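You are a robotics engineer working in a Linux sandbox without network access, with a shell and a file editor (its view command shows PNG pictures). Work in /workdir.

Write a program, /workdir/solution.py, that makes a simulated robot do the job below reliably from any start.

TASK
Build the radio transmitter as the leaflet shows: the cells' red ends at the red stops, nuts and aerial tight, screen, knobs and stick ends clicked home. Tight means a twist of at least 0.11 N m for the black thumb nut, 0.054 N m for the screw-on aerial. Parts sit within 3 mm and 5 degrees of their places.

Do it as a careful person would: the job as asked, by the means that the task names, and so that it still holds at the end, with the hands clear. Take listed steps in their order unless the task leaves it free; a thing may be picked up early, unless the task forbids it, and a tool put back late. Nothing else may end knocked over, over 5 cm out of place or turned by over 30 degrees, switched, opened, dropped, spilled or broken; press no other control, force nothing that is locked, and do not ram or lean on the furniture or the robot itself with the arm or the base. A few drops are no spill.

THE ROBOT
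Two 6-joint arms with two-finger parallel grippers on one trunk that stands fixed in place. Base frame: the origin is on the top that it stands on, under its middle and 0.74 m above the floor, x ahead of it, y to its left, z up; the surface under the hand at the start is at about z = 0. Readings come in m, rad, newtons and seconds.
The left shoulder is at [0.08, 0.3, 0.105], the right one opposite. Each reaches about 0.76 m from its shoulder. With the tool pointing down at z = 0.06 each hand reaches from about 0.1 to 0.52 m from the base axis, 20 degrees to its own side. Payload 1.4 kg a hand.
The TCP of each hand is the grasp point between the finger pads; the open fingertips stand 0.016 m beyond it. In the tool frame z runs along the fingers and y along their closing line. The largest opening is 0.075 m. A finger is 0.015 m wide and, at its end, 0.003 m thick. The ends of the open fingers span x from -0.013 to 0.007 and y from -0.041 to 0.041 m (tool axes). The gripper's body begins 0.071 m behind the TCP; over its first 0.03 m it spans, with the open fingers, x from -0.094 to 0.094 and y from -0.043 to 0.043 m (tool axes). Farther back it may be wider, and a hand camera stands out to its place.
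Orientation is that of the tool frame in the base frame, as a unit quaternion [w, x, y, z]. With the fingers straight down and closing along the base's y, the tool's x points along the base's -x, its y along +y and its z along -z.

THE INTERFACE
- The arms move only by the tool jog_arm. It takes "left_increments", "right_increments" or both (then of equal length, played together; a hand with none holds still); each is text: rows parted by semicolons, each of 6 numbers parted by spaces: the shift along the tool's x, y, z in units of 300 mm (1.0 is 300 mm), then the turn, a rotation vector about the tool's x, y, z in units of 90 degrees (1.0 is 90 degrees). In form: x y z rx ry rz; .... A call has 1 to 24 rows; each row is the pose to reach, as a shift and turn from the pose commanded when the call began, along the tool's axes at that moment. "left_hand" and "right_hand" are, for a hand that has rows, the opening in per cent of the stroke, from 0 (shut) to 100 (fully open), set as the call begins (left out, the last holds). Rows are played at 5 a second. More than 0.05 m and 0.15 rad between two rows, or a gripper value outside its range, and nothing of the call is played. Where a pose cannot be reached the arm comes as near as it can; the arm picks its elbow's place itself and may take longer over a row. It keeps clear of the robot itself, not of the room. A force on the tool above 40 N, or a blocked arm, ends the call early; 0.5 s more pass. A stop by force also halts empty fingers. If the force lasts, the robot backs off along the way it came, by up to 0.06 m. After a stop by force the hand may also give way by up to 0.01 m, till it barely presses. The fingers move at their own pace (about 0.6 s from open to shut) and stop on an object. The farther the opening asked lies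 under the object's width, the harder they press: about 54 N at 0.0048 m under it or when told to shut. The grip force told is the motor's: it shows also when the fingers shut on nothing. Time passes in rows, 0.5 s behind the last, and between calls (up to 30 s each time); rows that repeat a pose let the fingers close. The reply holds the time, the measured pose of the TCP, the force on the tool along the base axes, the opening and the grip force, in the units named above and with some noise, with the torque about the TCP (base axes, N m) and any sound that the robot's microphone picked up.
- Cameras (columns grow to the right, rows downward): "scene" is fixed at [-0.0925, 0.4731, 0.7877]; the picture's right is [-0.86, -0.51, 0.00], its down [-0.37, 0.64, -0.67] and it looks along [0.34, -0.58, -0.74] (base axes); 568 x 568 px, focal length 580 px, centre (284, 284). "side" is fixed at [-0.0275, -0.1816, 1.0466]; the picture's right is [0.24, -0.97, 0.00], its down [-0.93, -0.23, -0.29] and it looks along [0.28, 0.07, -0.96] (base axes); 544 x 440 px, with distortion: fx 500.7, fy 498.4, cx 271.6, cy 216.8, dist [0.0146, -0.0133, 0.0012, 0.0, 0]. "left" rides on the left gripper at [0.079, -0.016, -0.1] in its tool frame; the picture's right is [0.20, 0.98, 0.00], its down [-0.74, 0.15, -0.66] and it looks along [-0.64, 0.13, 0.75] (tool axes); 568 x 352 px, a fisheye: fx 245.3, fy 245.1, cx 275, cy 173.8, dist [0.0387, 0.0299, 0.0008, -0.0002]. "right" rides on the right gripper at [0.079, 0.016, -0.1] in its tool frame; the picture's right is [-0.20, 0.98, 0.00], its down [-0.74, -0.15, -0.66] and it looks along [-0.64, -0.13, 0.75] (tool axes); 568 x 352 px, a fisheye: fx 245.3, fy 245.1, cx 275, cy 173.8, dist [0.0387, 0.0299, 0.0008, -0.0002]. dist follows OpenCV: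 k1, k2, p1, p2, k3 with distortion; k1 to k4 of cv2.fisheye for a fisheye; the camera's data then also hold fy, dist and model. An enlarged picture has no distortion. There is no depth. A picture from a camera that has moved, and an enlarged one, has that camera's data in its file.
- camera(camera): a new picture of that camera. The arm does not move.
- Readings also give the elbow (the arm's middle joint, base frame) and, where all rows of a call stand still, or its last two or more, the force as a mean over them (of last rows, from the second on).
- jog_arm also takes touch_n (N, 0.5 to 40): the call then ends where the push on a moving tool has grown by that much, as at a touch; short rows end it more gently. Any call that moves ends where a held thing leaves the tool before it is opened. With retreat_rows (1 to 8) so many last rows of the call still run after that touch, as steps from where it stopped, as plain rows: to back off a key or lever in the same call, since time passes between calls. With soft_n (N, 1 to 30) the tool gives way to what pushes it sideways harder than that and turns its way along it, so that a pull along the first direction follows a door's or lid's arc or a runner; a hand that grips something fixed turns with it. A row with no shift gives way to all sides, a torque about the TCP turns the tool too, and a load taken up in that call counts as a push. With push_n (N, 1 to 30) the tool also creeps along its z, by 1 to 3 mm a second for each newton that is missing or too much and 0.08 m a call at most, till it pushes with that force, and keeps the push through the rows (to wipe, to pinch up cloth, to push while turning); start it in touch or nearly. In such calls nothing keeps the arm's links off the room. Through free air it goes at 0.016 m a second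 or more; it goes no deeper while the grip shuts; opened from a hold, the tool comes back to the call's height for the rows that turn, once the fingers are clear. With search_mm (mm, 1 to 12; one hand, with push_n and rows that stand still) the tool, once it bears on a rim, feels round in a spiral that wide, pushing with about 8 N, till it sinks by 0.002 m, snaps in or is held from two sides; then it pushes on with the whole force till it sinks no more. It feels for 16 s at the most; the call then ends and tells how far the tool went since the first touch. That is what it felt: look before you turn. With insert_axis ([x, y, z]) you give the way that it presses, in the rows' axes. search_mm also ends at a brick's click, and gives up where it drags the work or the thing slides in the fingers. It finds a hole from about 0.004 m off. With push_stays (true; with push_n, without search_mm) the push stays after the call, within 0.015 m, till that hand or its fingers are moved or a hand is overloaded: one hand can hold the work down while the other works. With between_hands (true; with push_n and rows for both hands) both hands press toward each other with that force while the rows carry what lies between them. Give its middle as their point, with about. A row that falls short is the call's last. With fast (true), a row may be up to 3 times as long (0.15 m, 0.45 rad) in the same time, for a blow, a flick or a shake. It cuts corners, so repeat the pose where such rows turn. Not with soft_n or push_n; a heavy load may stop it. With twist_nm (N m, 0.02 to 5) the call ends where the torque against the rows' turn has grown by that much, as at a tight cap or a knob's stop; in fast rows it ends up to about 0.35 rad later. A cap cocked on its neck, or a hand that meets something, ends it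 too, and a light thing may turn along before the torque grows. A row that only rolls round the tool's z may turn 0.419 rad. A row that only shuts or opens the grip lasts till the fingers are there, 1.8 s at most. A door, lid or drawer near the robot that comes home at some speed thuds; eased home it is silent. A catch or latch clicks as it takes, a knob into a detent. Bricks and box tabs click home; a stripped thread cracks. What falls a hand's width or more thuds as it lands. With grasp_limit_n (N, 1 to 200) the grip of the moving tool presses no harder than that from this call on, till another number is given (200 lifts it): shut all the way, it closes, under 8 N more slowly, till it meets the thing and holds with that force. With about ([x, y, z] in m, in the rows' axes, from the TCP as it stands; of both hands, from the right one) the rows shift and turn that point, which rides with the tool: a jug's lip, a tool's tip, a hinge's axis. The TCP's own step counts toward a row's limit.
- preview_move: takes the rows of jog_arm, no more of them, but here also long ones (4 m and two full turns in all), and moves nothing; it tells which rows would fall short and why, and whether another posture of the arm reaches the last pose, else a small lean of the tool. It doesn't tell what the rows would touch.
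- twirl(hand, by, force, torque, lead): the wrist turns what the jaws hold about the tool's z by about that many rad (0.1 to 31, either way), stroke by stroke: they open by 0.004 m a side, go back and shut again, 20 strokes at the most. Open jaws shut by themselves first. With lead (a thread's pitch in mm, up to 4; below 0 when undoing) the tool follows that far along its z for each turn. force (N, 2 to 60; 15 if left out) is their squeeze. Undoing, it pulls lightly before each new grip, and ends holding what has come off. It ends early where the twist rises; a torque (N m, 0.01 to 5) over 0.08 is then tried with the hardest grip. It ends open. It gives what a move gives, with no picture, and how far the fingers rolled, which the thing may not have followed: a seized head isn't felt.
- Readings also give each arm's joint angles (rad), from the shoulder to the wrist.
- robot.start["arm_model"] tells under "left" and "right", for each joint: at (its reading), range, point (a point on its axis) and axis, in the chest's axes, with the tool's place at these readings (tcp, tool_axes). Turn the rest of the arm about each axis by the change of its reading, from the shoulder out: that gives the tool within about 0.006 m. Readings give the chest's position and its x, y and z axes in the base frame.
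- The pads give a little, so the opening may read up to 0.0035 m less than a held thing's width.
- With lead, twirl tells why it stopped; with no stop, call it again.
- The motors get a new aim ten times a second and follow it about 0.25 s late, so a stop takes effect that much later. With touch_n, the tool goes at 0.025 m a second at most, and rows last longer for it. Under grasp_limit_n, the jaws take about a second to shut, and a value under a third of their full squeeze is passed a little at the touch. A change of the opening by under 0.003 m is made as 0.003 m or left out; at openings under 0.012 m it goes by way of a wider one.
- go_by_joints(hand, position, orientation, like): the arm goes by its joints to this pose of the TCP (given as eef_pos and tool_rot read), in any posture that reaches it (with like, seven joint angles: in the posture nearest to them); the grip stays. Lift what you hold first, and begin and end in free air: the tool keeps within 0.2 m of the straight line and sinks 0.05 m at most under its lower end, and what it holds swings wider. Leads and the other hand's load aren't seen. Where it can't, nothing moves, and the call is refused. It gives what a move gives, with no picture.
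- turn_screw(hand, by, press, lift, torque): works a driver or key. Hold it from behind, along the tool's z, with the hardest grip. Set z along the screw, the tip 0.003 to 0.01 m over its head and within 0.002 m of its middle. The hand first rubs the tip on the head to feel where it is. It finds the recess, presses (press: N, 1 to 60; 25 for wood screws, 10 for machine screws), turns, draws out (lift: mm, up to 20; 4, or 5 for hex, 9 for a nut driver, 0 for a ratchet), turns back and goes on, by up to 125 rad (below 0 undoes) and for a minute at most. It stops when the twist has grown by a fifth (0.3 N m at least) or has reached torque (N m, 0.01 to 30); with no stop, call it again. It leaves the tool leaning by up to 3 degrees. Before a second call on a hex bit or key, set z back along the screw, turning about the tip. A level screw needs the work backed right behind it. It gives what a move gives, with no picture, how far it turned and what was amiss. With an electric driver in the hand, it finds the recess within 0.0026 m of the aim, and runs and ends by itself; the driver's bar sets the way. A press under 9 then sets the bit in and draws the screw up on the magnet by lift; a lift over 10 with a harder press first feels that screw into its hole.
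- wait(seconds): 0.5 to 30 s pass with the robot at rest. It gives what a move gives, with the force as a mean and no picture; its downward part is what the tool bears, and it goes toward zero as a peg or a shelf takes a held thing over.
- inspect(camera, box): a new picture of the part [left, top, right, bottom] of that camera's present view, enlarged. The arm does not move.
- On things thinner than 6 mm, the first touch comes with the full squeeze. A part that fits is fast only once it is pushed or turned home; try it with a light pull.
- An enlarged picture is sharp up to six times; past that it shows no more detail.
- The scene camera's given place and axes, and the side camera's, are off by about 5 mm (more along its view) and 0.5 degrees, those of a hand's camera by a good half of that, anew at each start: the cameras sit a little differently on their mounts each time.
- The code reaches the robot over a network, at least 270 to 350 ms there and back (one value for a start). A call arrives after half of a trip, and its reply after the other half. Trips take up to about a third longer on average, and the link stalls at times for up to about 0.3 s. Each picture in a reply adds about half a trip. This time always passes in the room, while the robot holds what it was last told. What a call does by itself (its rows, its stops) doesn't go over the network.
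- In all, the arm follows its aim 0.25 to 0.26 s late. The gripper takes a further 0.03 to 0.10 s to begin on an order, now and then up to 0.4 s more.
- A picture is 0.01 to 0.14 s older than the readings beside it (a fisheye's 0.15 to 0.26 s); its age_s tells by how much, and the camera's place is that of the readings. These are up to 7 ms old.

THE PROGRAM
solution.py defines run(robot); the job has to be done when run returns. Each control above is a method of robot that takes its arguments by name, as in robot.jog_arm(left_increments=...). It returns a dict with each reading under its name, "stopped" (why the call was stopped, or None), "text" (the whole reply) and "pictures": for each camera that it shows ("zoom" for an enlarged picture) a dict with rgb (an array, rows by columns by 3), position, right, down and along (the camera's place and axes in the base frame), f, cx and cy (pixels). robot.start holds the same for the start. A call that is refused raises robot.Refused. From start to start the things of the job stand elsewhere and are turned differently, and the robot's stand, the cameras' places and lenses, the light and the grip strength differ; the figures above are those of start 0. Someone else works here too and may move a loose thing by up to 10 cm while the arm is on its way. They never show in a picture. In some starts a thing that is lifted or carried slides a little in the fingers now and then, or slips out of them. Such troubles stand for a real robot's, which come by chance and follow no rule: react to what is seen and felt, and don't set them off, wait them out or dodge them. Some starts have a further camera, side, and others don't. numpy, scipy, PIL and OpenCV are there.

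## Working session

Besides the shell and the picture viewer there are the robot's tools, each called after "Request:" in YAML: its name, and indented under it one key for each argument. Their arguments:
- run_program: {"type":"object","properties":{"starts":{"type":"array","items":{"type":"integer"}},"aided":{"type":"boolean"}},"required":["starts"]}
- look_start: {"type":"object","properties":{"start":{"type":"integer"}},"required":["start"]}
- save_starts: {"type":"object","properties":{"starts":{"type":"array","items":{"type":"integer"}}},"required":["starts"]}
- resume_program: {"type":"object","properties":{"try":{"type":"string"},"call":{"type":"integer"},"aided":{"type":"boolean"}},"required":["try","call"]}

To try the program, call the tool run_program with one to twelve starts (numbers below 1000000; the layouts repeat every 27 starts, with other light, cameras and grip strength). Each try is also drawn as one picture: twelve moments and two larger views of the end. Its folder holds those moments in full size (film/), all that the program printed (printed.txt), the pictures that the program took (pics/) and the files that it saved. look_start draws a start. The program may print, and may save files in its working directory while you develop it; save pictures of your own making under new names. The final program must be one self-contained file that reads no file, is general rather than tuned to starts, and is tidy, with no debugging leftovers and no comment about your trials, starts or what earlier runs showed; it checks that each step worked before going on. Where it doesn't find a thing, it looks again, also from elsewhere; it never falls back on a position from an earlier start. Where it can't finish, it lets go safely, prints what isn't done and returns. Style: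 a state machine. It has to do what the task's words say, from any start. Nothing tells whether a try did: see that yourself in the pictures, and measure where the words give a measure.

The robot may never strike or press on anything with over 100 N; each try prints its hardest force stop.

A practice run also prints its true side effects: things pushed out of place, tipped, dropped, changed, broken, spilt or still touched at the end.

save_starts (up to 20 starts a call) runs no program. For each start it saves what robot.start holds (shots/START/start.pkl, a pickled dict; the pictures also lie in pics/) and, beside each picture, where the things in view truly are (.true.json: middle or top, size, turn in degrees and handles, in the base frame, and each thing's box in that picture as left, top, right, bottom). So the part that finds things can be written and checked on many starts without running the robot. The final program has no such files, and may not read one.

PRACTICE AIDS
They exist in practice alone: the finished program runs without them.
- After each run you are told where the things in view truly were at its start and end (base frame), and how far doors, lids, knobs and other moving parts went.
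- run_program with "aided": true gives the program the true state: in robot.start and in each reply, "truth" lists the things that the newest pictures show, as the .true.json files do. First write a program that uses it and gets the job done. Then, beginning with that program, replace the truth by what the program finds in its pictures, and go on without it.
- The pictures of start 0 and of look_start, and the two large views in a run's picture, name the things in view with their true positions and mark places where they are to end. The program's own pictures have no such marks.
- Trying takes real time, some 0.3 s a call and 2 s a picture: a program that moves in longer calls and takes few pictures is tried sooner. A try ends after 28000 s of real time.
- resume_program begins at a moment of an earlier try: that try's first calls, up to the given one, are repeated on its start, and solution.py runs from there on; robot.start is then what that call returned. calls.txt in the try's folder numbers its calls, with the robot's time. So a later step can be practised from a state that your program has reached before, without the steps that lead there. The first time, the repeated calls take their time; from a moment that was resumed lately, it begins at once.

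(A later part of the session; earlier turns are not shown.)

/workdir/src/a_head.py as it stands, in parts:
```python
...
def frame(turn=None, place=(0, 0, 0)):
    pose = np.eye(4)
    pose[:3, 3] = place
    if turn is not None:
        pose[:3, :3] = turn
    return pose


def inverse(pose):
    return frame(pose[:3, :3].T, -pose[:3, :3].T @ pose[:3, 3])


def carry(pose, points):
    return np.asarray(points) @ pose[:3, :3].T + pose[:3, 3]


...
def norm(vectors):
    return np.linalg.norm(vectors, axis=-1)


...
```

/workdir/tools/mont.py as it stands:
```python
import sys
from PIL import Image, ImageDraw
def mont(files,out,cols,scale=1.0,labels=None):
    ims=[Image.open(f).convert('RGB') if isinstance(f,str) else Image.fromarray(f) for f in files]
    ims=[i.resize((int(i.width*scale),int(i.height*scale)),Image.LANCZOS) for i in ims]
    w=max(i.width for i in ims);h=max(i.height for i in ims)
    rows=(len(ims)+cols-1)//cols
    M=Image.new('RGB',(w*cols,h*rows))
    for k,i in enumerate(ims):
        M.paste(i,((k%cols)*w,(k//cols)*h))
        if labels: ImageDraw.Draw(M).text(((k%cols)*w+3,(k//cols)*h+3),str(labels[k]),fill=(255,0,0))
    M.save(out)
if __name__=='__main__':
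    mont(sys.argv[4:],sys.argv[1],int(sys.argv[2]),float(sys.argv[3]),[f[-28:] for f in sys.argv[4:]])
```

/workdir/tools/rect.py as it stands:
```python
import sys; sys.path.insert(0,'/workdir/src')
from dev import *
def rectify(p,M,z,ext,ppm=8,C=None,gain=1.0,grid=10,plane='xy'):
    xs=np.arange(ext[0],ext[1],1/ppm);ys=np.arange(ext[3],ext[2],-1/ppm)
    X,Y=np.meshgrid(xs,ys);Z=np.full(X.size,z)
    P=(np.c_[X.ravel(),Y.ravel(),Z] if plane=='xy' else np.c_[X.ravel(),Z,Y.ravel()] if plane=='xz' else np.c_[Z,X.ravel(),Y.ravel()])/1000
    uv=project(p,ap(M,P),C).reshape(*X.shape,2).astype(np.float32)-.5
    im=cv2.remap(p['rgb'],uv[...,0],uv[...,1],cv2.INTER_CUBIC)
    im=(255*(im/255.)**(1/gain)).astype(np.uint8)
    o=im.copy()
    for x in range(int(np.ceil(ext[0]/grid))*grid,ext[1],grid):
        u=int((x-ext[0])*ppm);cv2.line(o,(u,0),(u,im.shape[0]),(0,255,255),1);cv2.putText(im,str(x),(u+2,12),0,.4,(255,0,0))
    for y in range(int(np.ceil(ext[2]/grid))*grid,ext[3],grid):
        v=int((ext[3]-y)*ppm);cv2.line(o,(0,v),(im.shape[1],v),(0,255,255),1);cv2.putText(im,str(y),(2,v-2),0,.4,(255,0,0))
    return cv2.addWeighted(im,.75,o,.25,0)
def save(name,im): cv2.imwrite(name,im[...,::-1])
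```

Request:
run_program:
  starts: [0,3,8,13]
  aided: true

```text
start 0: the program ran to its end; ended at 506 s after 214 calls; force stops 0; side effects: none; picture: runs/007_start0/film.png
truly, at the start (base frame, m): transmitter back shell middle [0.172, 0.077, 0.026], turned -153.0 degrees; transmitter face shell middle [0.392, 0.077, 0.019], turned 92.0 degrees; main board middle [0.469, 0.205, 0.019], turned 176.0 degrees; radio module middle [0.347, -0.427, 0.023], turned 154.0 degrees; red stick gimbal middle [0.364, -0.088, 0.025], turned 10.0 degrees; toggle unit middle [0.17, -0.354, 0.026], turned 164.0 degrees; green round cell middle [0.152, -0.281, 0.009], turned 106.0 degrees; blue stick gimbal middle [0.249, 0.284, 0.025], turned -97.0 degrees; toggle unit middle [0.464, -0.289, 0.026], turned -157.0 degrees; green round cell middle [0.298, -0.179, 0.013], turned -95.0 degrees; display screen middle [0.35, -0.168, 0.01], turned -84.0 degrees; black thumb nut middle [0.323, -0.307, 0.009], turned -97.0 degrees; silver stick end middle [0.238, -0.37, 0.007], turned 10.0 degrees; yellow knob middle [0.468, -0.126, 0.008], turned 91.0 degrees; black thumb nut middle [0.26, -0.414, 0.009], turned -72.0 degrees; silver stick end middle [0.172, -0.527, 0.007], turned -44.0 degrees
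truly, at the end (base frame, m): transmitter back shell middle [0.172, 0.077, 0.026], turned -153.0 degrees; transmitter face shell middle [0.392, 0.077, 0.019], turned 92.0 degrees; main board middle [0.469, 0.205, 0.019], turned 176.0 degrees; radio module middle [0.347, -0.427, 0.023], turned 154.0 degrees; red stick gimbal middle [0.364, -0.088, 0.025], turned 10.0 degrees; toggle unit middle [0.17, -0.354, 0.026], turned 164.0 degrees; green round cell middle [0.152, -0.281, 0.009], turned 106.0 degrees; blue stick gimbal middle [0.249, 0.284, 0.025], turned -97.0 degrees; toggle unit middle [0.464, -0.289, 0.026], turned -157.0 degrees; green round cell middle [0.298, -0.179, 0.013], turned -95.0 degrees; display screen middle [0.35, -0.168, 0.01], turned -84.0 degrees; black thumb nut middle [0.323, -0.307, 0.009], turned -97.0 degrees; silver stick end middle [0.238, -0.37, 0.007], turned 10.0 degrees; yellow knob middle [0.468, -0.126, 0.008], turned 91.0 degrees; black thumb nut middle [0.26, -0.414, 0.009], turned -72.0 degrees; silver stick end middle [0.172, -0.527, 0.007], turned -44.0 degrees
row 1 steps farther than a row can; nothing moved
row 1 steps farther than a row can; nothing moved
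12 [] 94 386.21860790252686

start 3: the program ran to its end; ended at 358 s after 147 calls; force stops 0; side effects: none; picture: runs/007_start3/film.png
truly, at the start (base frame, m): transmitter back shell middle [0.194, 0.084, 0.026], turned -106.0 degrees; transmitter face shell middle [0.408, 0.273, 0.019], turned -119.0 degrees; main board middle [0.391, 0.495, 0.019], turned -54.0 degrees; radio module middle [0.388, -0.335, 0.023], turned -149.0 degrees; red stick gimbal middle [0.176, 0.248, 0.025], turned -132.0 degrees; toggle unit middle [0.388, -0.146, 0.026], turned -36.0 degrees; green round cell middle [0.164, -0.094, 0.012], turned 19.0 degrees; blue stick gimbal middle [0.261, 0.295, 0.025], turned 167.0 degrees; toggle unit middle [0.204, -0.402, 0.026], turned 37.0 degrees; green round cell middle [0.307, -0.081, 0.009], turned -93.0 degrees; display screen middle [0.347, 0.005, 0.01], turned -113.0 degrees; black thumb nut middle [0.289, -0.17, 0.009], turned -89.0 degrees; silver stick end middle [0.124, -0.141, 0.007], turned -43.0 degrees; yellow knob middle [0.42, 0.067, 0.008], turned -143.0 degrees; black thumb nut middle [0.456, -0.144, 0.009], turned 99.0 degrees; silver stick end middle [0.163, -0.403, 0.007], turned -62.0 degrees
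truly, at the end (base frame, m): transmitter back shell middle [0.194, 0.084, 0.026], turned -106.0 degrees; transmitter face shell middle [0.408, 0.273, 0.019], turned -119.0 degrees; main board middle [0.391, 0.495, 0.019], turned -54.0 degrees; radio module middle [0.388, -0.335, 0.023], turned -149.0 degrees; red stick gimbal middle [0.176, 0.248, 0.025], turned -132.0 degrees; toggle unit middle [0.388, -0.146, 0.026], turned -36.0 degrees; green round cell middle [0.164, -0.094, 0.012], turned 19.0 degrees; blue stick gimbal middle [0.261, 0.295, 0.025], turned 167.0 degrees; toggle unit middle [0.204, -0.402, 0.026], turned 37.0 degrees; green round cell middle [0.307, -0.081, 0.009], turned -93.0 degrees; display screen middle [0.347, 0.005, 0.01], turned -113.0 degrees; black thumb nut middle [0.289, -0.17, 0.009], turned -89.0 degrees; silver stick end middle [0.124, -0.141, 0.007], turned -43.0 degrees; yellow knob middle [0.42, 0.067, 0.008], turned -143.0 degrees; black thumb nut middle [0.456, -0.144, 0.009], turned 99.0 degrees; silver stick end middle [0.163, -0.403, 0.007], turned -62.0 degrees
no survey right 0.2
row 1 steps farther than a row can; nothing moved
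row 1 steps farther than a row can; nothing moved
12 [] 71 279.38826537132263

start 8: the program ran to its end; ended at 432 s after 172 calls; force stops 0; side effects: none; picture: runs/007_start8/film.png
truly, at the start (base frame, m): transmitter back shell middle [0.233, 0.154, 0.026], turned 44.0 degrees; transmitter face shell middle [0.407, 0.366, 0.019], turned -1.0 degrees; main board middle [0.395, 0.508, 0.019], turned -170.0 degrees; radio module middle [0.16, -0.06, 0.023], turned 128.0 degrees; red stick gimbal middle [0.429, 0.197, 0.025], turned -15.0 degrees; toggle unit middle [0.228, -0.115, 0.026], turned -23.0 degrees; green round cell middle [0.233, -0.006, 0.013], turned -95.0 degrees; blue stick gimbal middle [0.28, 0.496, 0.025], turned -117.0 degrees; toggle unit middle [0.251, -0.308, 0.026], turned 5.0 degrees; green round cell middle [0.281, -0.009, 0.013], turned -95.0 degrees; display screen middle [0.446, 0.129, 0.01], turned -7.0 degrees; black thumb nut middle [0.273, -0.127, 0.009], turned 6.0 degrees; silver stick end middle [0.28, -0.177, 0.007], turned 48.0 degrees; yellow knob middle [0.415, -0.009, 0.008], turned 37.0 degrees; black thumb nut middle [0.355, -0.155, 0.009], turned -119.0 degrees; silver stick end middle [0.217, -0.262, 0.007], turned -130.0 degrees
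truly, at the end (base frame, m): transmitter back shell middle [0.233, 0.154, 0.026], turned 44.0 degrees; transmitter face shell middle [0.407, 0.366, 0.019], turned -1.0 degrees; main board middle [0.395, 0.508, 0.019], turned -170.0 degrees; radio module middle [0.16, -0.06, 0.023], turned 128.0 degrees; red stick gimbal middle [0.429, 0.197, 0.025], turned -15.0 degrees; toggle unit middle [0.228, -0.115, 0.026], turned -23.0 degrees; green round cell middle [0.233, -0.006, 0.013], turned -95.0 degrees; blue stick gimbal middle [0.28, 0.496, 0.025], turned -117.0 degrees; toggle unit middle [0.251, -0.308, 0.026], turned 5.0 degrees; green round cell middle [0.281, -0.009, 0.013], turned -95.0 degrees; display screen middle [0.446, 0.129, 0.01], turned -7.0 degrees; black thumb nut middle [0.273, -0.127, 0.009], turned 6.0 degrees; silver stick end middle [0.28, -0.177, 0.007], turned 48.0 degrees; yellow knob middle [0.415, -0.009, 0.008], turned 37.0 degrees; black thumb nut middle [0.355, -0.155, 0.009], turned -119.0 degrees; silver stick end middle [0.217, -0.262, 0.007], turned -130.0 degrees
no survey right 0.2
row 20 steps farther than a row can; nothing moved
stopped stopped in row 3 (right hand): the arm was blocked; the commanded pose is now the measured one
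12 [] 81 327.9404218196869

start 13: the program ran to its end; ended at 370 s after 149 calls; force stops 0; side effects: none; picture: runs/007_start13/film.png
truly, at the start (base frame, m): transmitter back shell middle [0.202, -0.159, 0.026], turned -160.0 degrees; transmitter face shell middle [0.42, -0.079, 0.019], turned -71.0 degrees; main board middle [0.271, 0.115, 0.019], turned -49.0 degrees; radio module middle [0.381, -0.218, 0.023], turned -161.0 degrees; red stick gimbal middle [0.483, 0.1, 0.025], turned 76.0 degrees; toggle unit middle [0.498, -0.432, 0.026], turned -161.0 degrees; green round cell middle [0.239, -0.315, 0.013], turned 100.0 degrees; blue stick gimbal middle [0.12, -0.009, 0.025], turned -179.0 degrees; toggle unit middle [0.247, -0.579, 0.026], turned -106.0 degrees; green round cell middle [0.332, -0.467, 0.009], turned -143.0 degrees; display screen middle [0.461, -0.232, 0.01], turned 28.0 degrees; black thumb nut middle [0.421, -0.539, 0.009], turned 165.0 degrees; silver stick end middle [0.161, -0.519, 0.007], turned 128.0 degrees; yellow knob middle [0.335, -0.318, 0.008], turned -137.0 degrees; black thumb nut middle [0.262, -0.637, 0.009], turned 175.0 degrees; silver stick end middle [0.077, -0.539, 0.007], turned 157.0 degrees
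truly, at the end (base frame, m): transmitter back shell middle [0.202, -0.159, 0.026], turned -160.0 degrees; transmitter face shell middle [0.42, -0.079, 0.019], turned -71.0 degrees; main board middle [0.271, 0.115, 0.019], turned -49.0 degrees; radio module middle [0.381, -0.218, 0.023], turned -161.0 degrees; red stick gimbal middle [0.483, 0.1, 0.025], turned 76.0 degrees; toggle unit middle [0.498, -0.432, 0.026], turned -161.0 degrees; green round cell middle [0.239, -0.315, 0.013], turned 100.0 degrees; blue stick gimbal middle [0.12, -0.009, 0.025], turned -179.0 degrees; toggle unit middle [0.247, -0.579, 0.026], turned -106.0 degrees; green round cell middle [0.332, -0.467, 0.009], turned -143.0 degrees; display screen middle [0.461, -0.232, 0.01], turned 28.0 degrees; black thumb nut middle [0.421, -0.539, 0.009], turned 165.0 degrees; silver stick end middle [0.161, -0.519, 0.007], turned 128.0 degrees; yellow knob middle [0.335, -0.318, 0.008], turned -137.0 degrees; black thumb nut middle [0.262, -0.637, 0.009], turned 175.0 degrees; silver stick end middle [0.077, -0.539, 0.007], turned 157.0 degrees
12 [] 73 280.6671898365021
```

```bash
cd /workdir; export OMP_NUM_THREADS=1 OPENBLAS_NUM_THREADS=1; grep -n -i "block" -B2 runs/007_start8/calls.txt | cut -c1-260 | head; cat > /tmp/v.py <<'E'
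import sys; sys.path.insert(0,'/workdir/tools')
from lib import *
L=pickle.load(open('/workdir/runs/007_start0/log.pkl','rb'))
idx=[i for i,p in enumerate(L) if p['tag']=='survey']
mont([L[i]['rgb'] for i in idx],'/workdir/view/a.png',3,1,idx)
idx=[i for i,p in enumerate(L) if p['tag']=='gripper'][:12];print(idx)
mont([(255*(L[i]['rgb']/255.)**(1/1.4)).astype(np.uint8) for i in idx],'/workdir/view/b.png',4,.8,idx)
E
python /tmp/v.py
```

```text
[28, 29, 30, 31, 32, 33, 34, 35, 36, 37, 38, 39]
```

View /workdir/view/a.png

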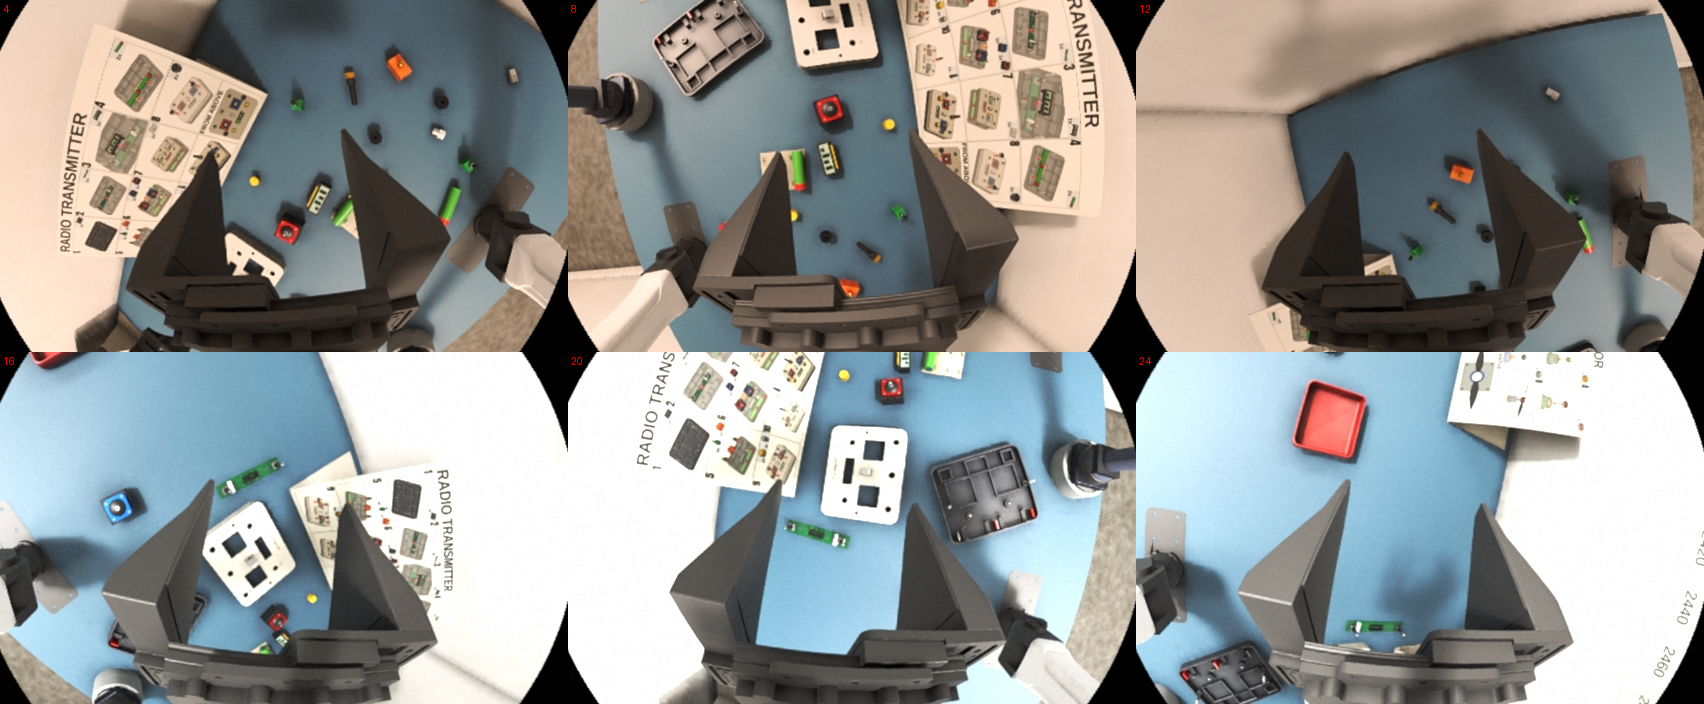

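View /workdir/view/b.png

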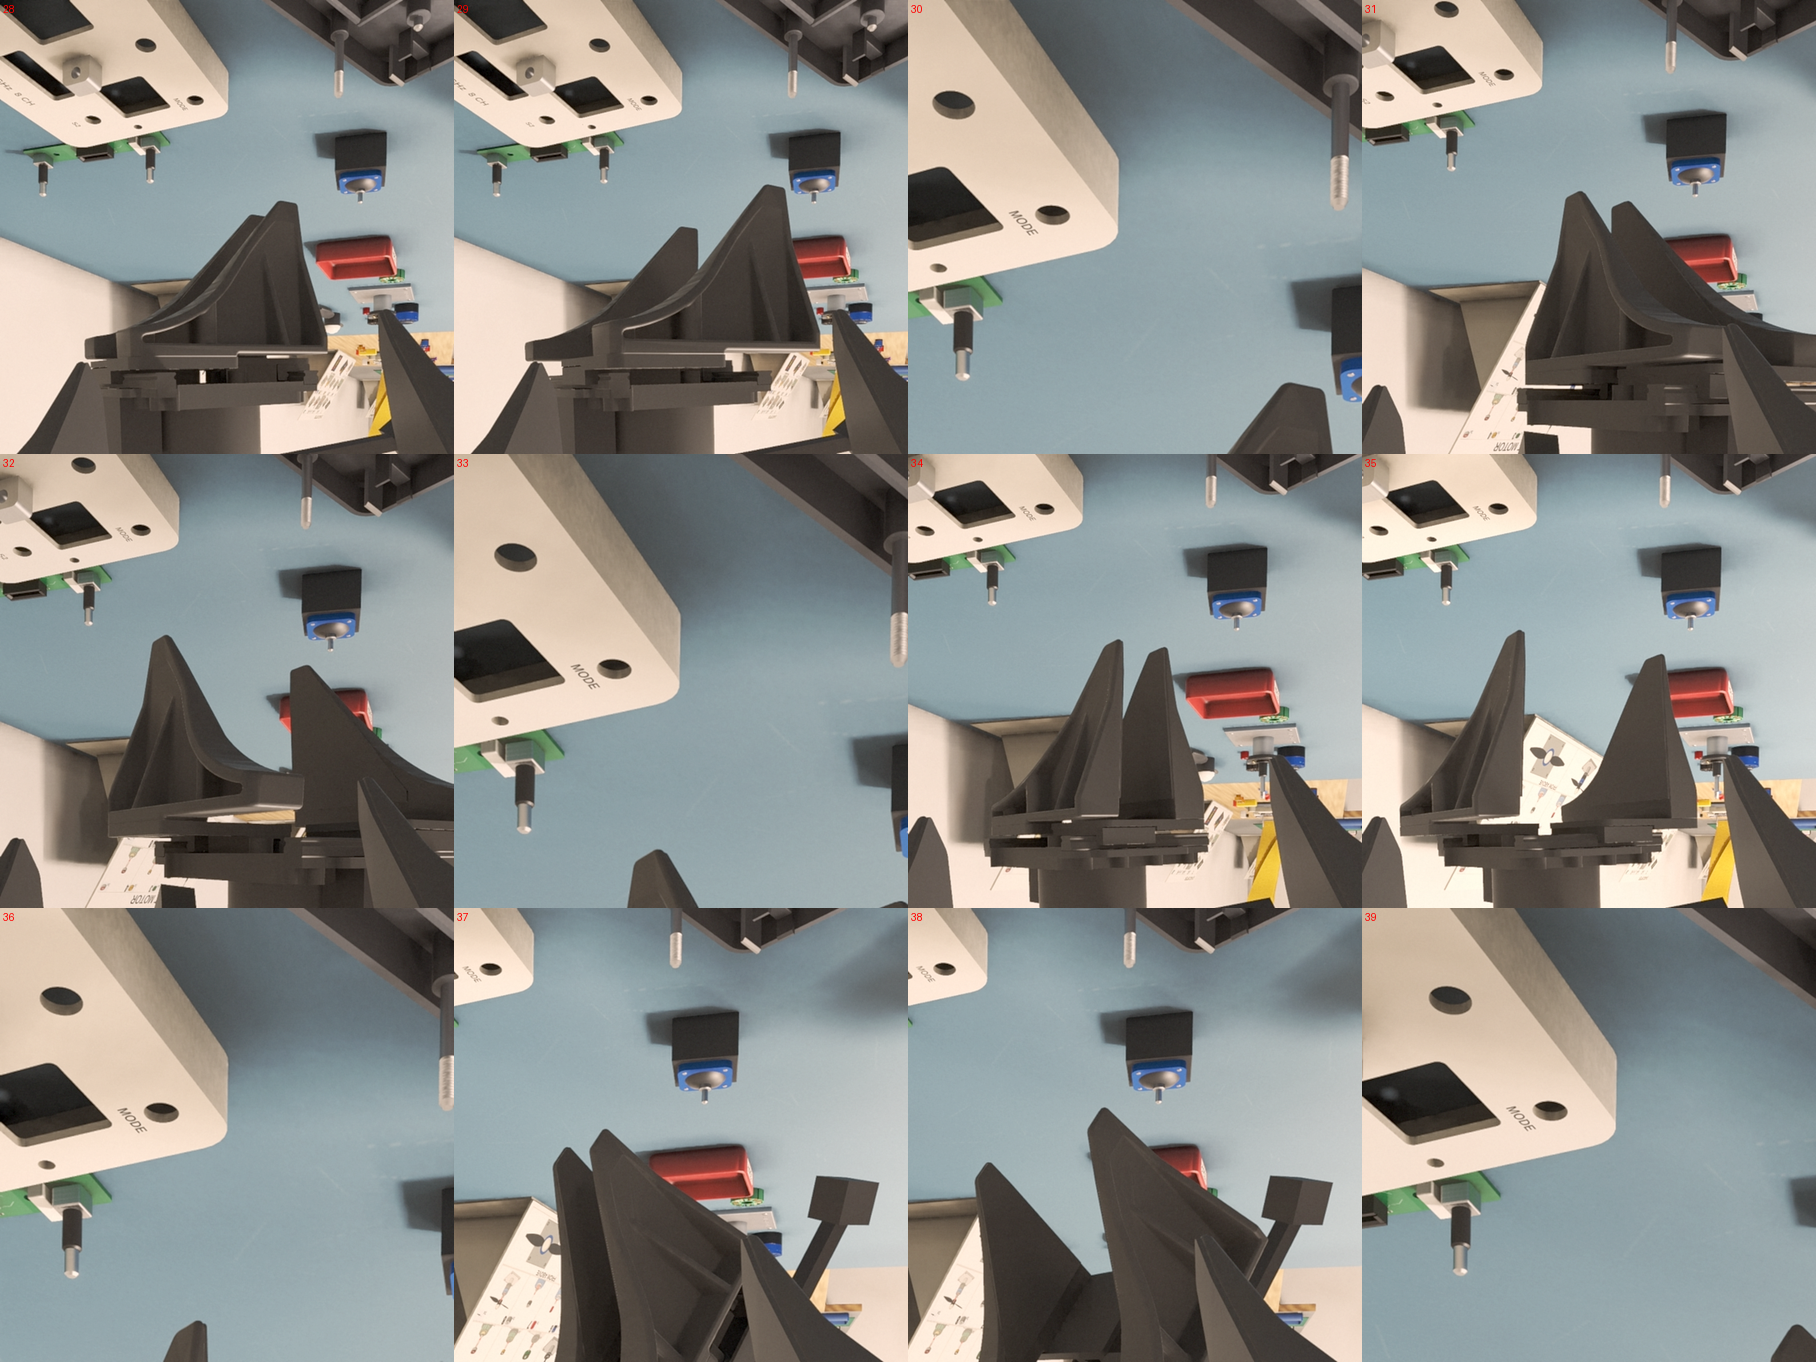

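```bash
cd /workdir; export OMP_NUM_THREADS=1 OPENBLAS_NUM_THREADS=1; cat > /tmp/v.py <<'E'
import sys; sys.path.insert(0,'/workdir/tools')
from lib import *
import rect
L=pickle.load(open('/workdir/runs/007_start0/log.pkl','rb'))
def rd(p,h):
    r=p['reading'];qq=r[h+'_tool_rot'];return frame(Rotation.from_quat(qq[1:]+qq[:1]).as_matrix(),r[h+'_eef_pos']),r[h+'_opening']
ims=[]
for i in (29,38):
    p=L[i];M,o=rd(p,'left');eye=carry(inverse(M),p['position']);print(eye,o)
    ims.append(rect.rectify(p,M,np.sign(eye[1])*(o*500+3),(-100,110,-130,30),4,gain=2,plane='xz'))
K=pickle.load(open('/workdir/runs/006_start1/log.pkl','rb'))
for i,s in ((0,1),(0,-1)):
    p=K[i];M,o=rd(p,'left')
    ims.append(rect.rectify(p,M,s*o*500,(-100,110,-130,30),4,gain=2,plane='xz'))
mont(ims,'/workdir/view/b.png',2)
E
python /tmp/v.py
```

```text
[-0.1456 -0.2498 -0.0995] 0.075
[-0.1741 -0.2487  0.0531] 0.075
```

View /workdir/view/b.png

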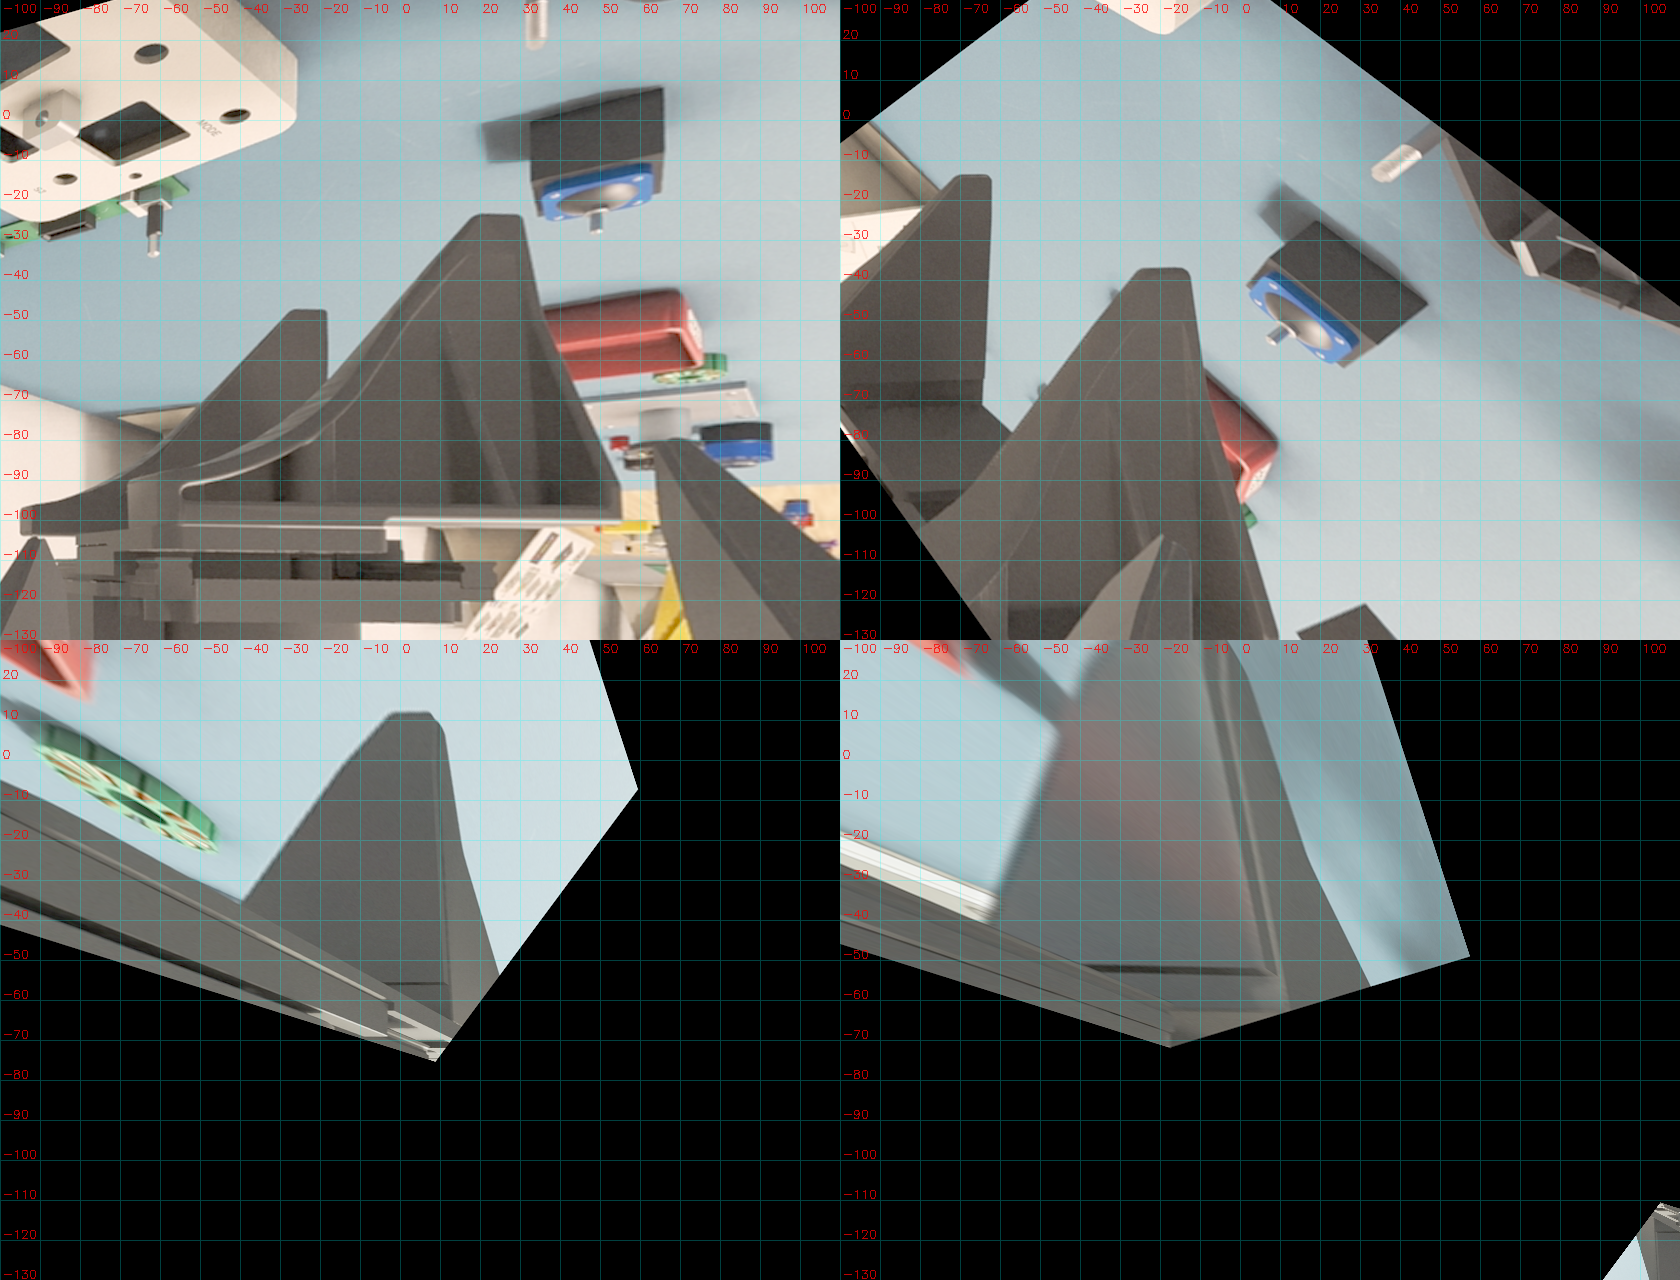

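```bash
cd /workdir; export OMP_NUM_THREADS=1 OPENBLAS_NUM_THREADS=1; cat >> tools/lib.py <<'E'
def logs(run='007',starts=(0,3,8,13)):
    return [(s,i,p) for s in starts for i,p in enumerate(pickle.load(open(f'/workdir/runs/{run}_start{s}/log.pkl','rb')))]
def views(name,**k): return [(s,i,p) for s,i,p in logs(**k) if isinstance(p['tag'],dict) and name in p['tag']['name']]
def bright(im,g=1.4): return (255*(im/255.)**(1/g)).astype(np.uint8)
E
cat > /tmp/v.py <<'E'
import sys; sys.path.insert(0,'/workdir/tools')
from lib import *
V=views('board')[:6]+views('screen')[:6]
mont([bright(p['rgb'])[::-1,::-1] for s,i,p in V],'/workdir/view/a.png',4,.85,[(s,i) for s,i,p in V])
E
python /tmp/v.py
```

```text
(no output)
```

View /workdir/view/a.png

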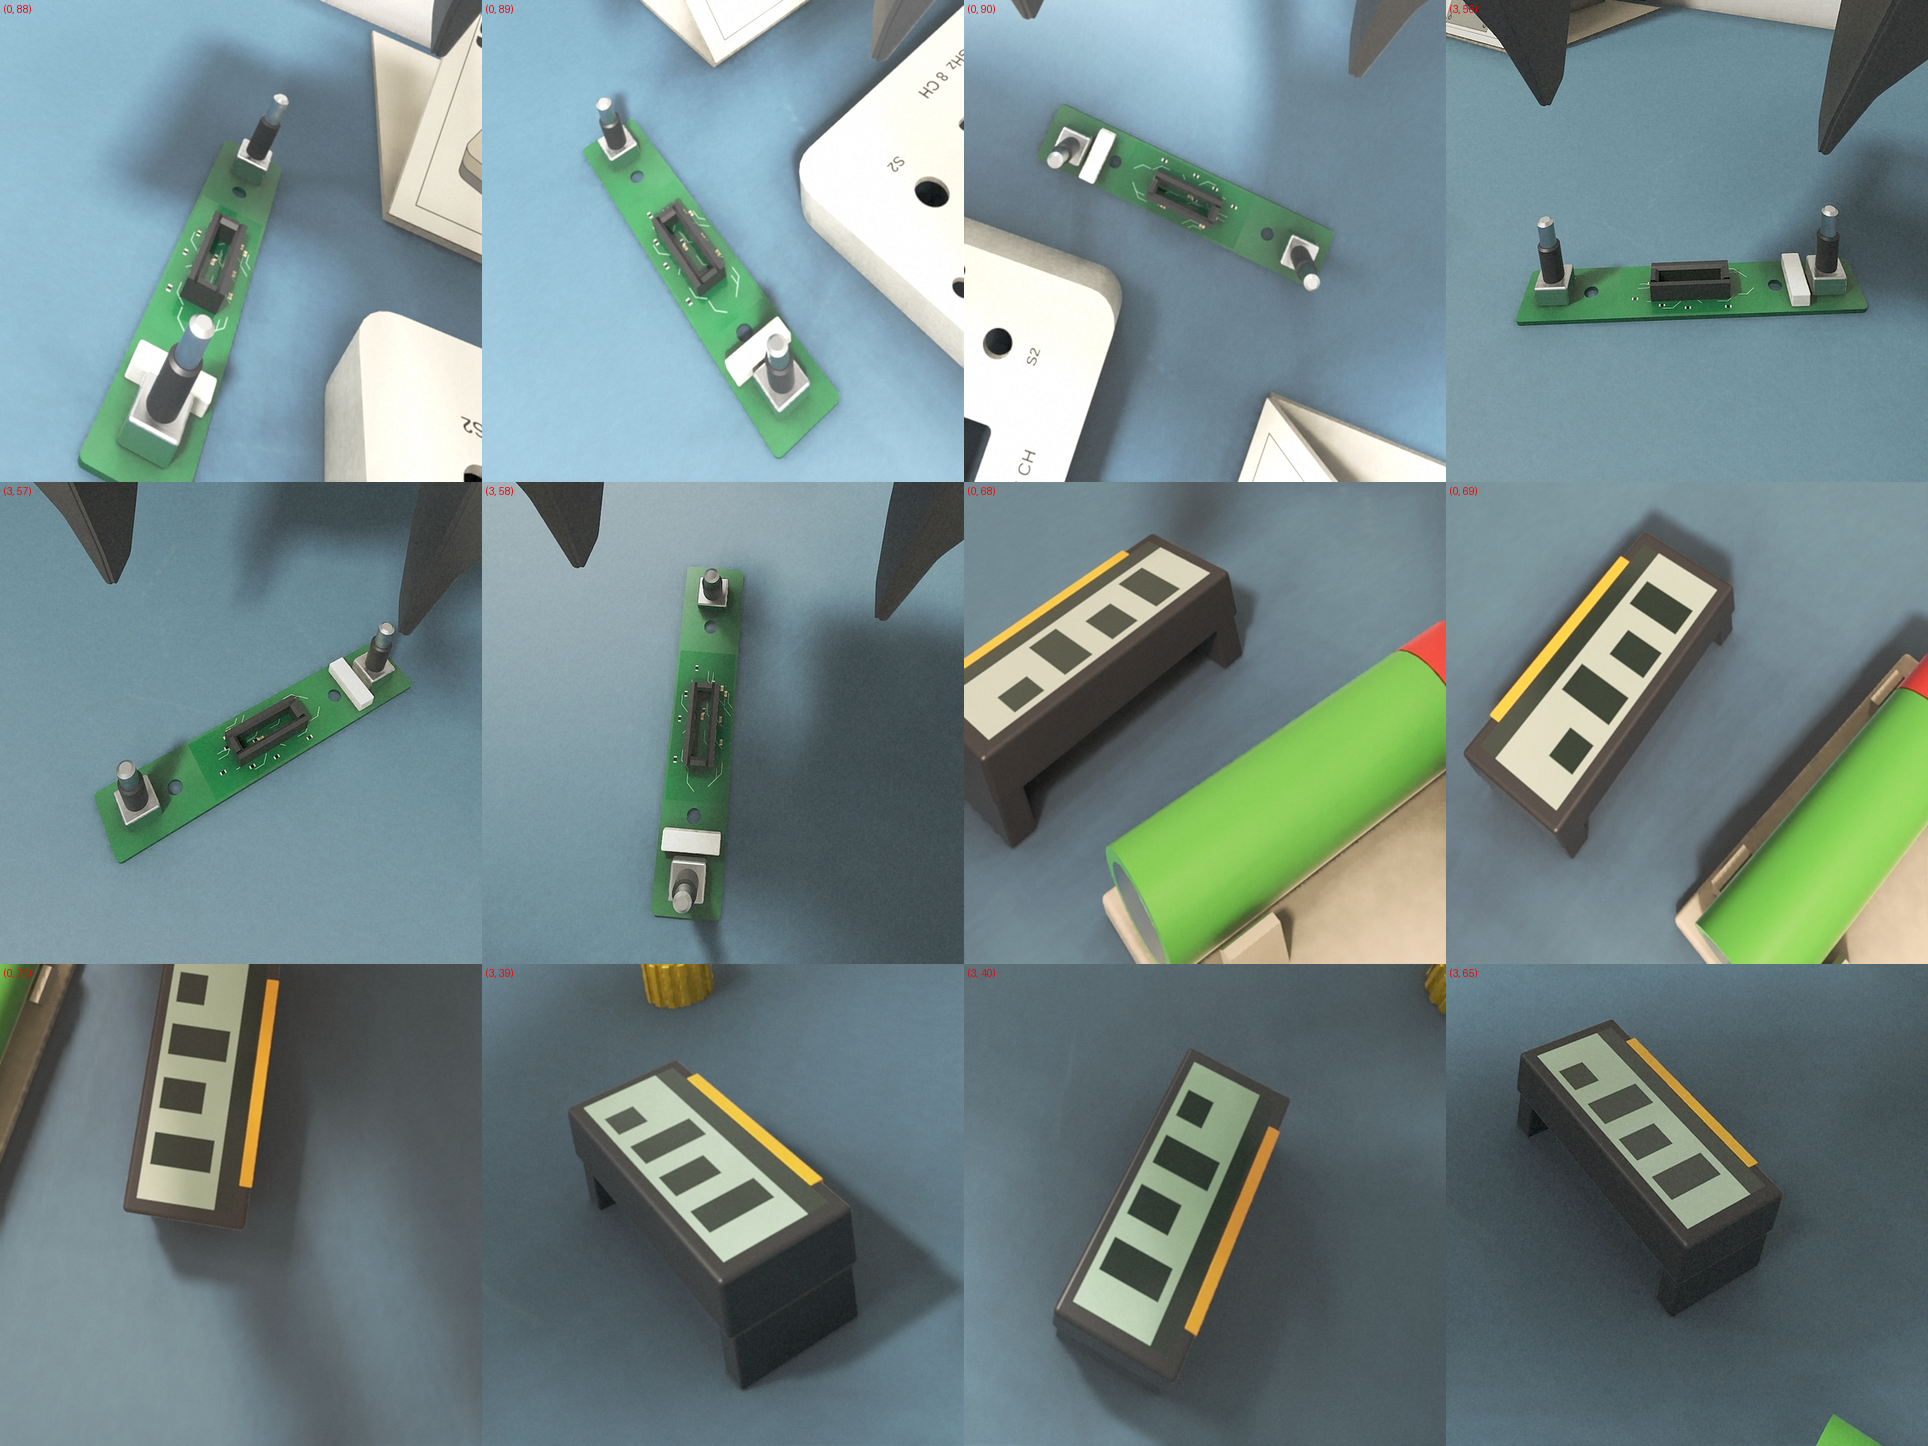

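```bash
cd /workdir; export OMP_NUM_THREADS=1 OPENBLAS_NUM_THREADS=1; cat > /tmp/v.py <<'E'
import sys; sys.path.insert(0,'/workdir/tools')
from lib import *
A=logs();V=[]
def el(p):
    d=np.array(p['position'])-p['tag']['centre'];return d[2]/norm(d)
for n,k in (('face',3),('gimbal',1),('toggle',2),('module',1),('nut',2),('stick end',3),('knob',1),('cell',2)):
    W=sorted([(s,i,p) for s,i,p in A if isinstance(p['tag'],dict) and n in p['tag']['name']],key=lambda v:el(v[2]))
    V+=W[:k]
mont([bright(p['rgb'],1.6)[::-1,::-1] for s,i,p in V],'/workdir/view/a.png',5,.68,[(s,i) for s,i,p in V])
E
python /tmp/v.py
```

```text
(no output)
```

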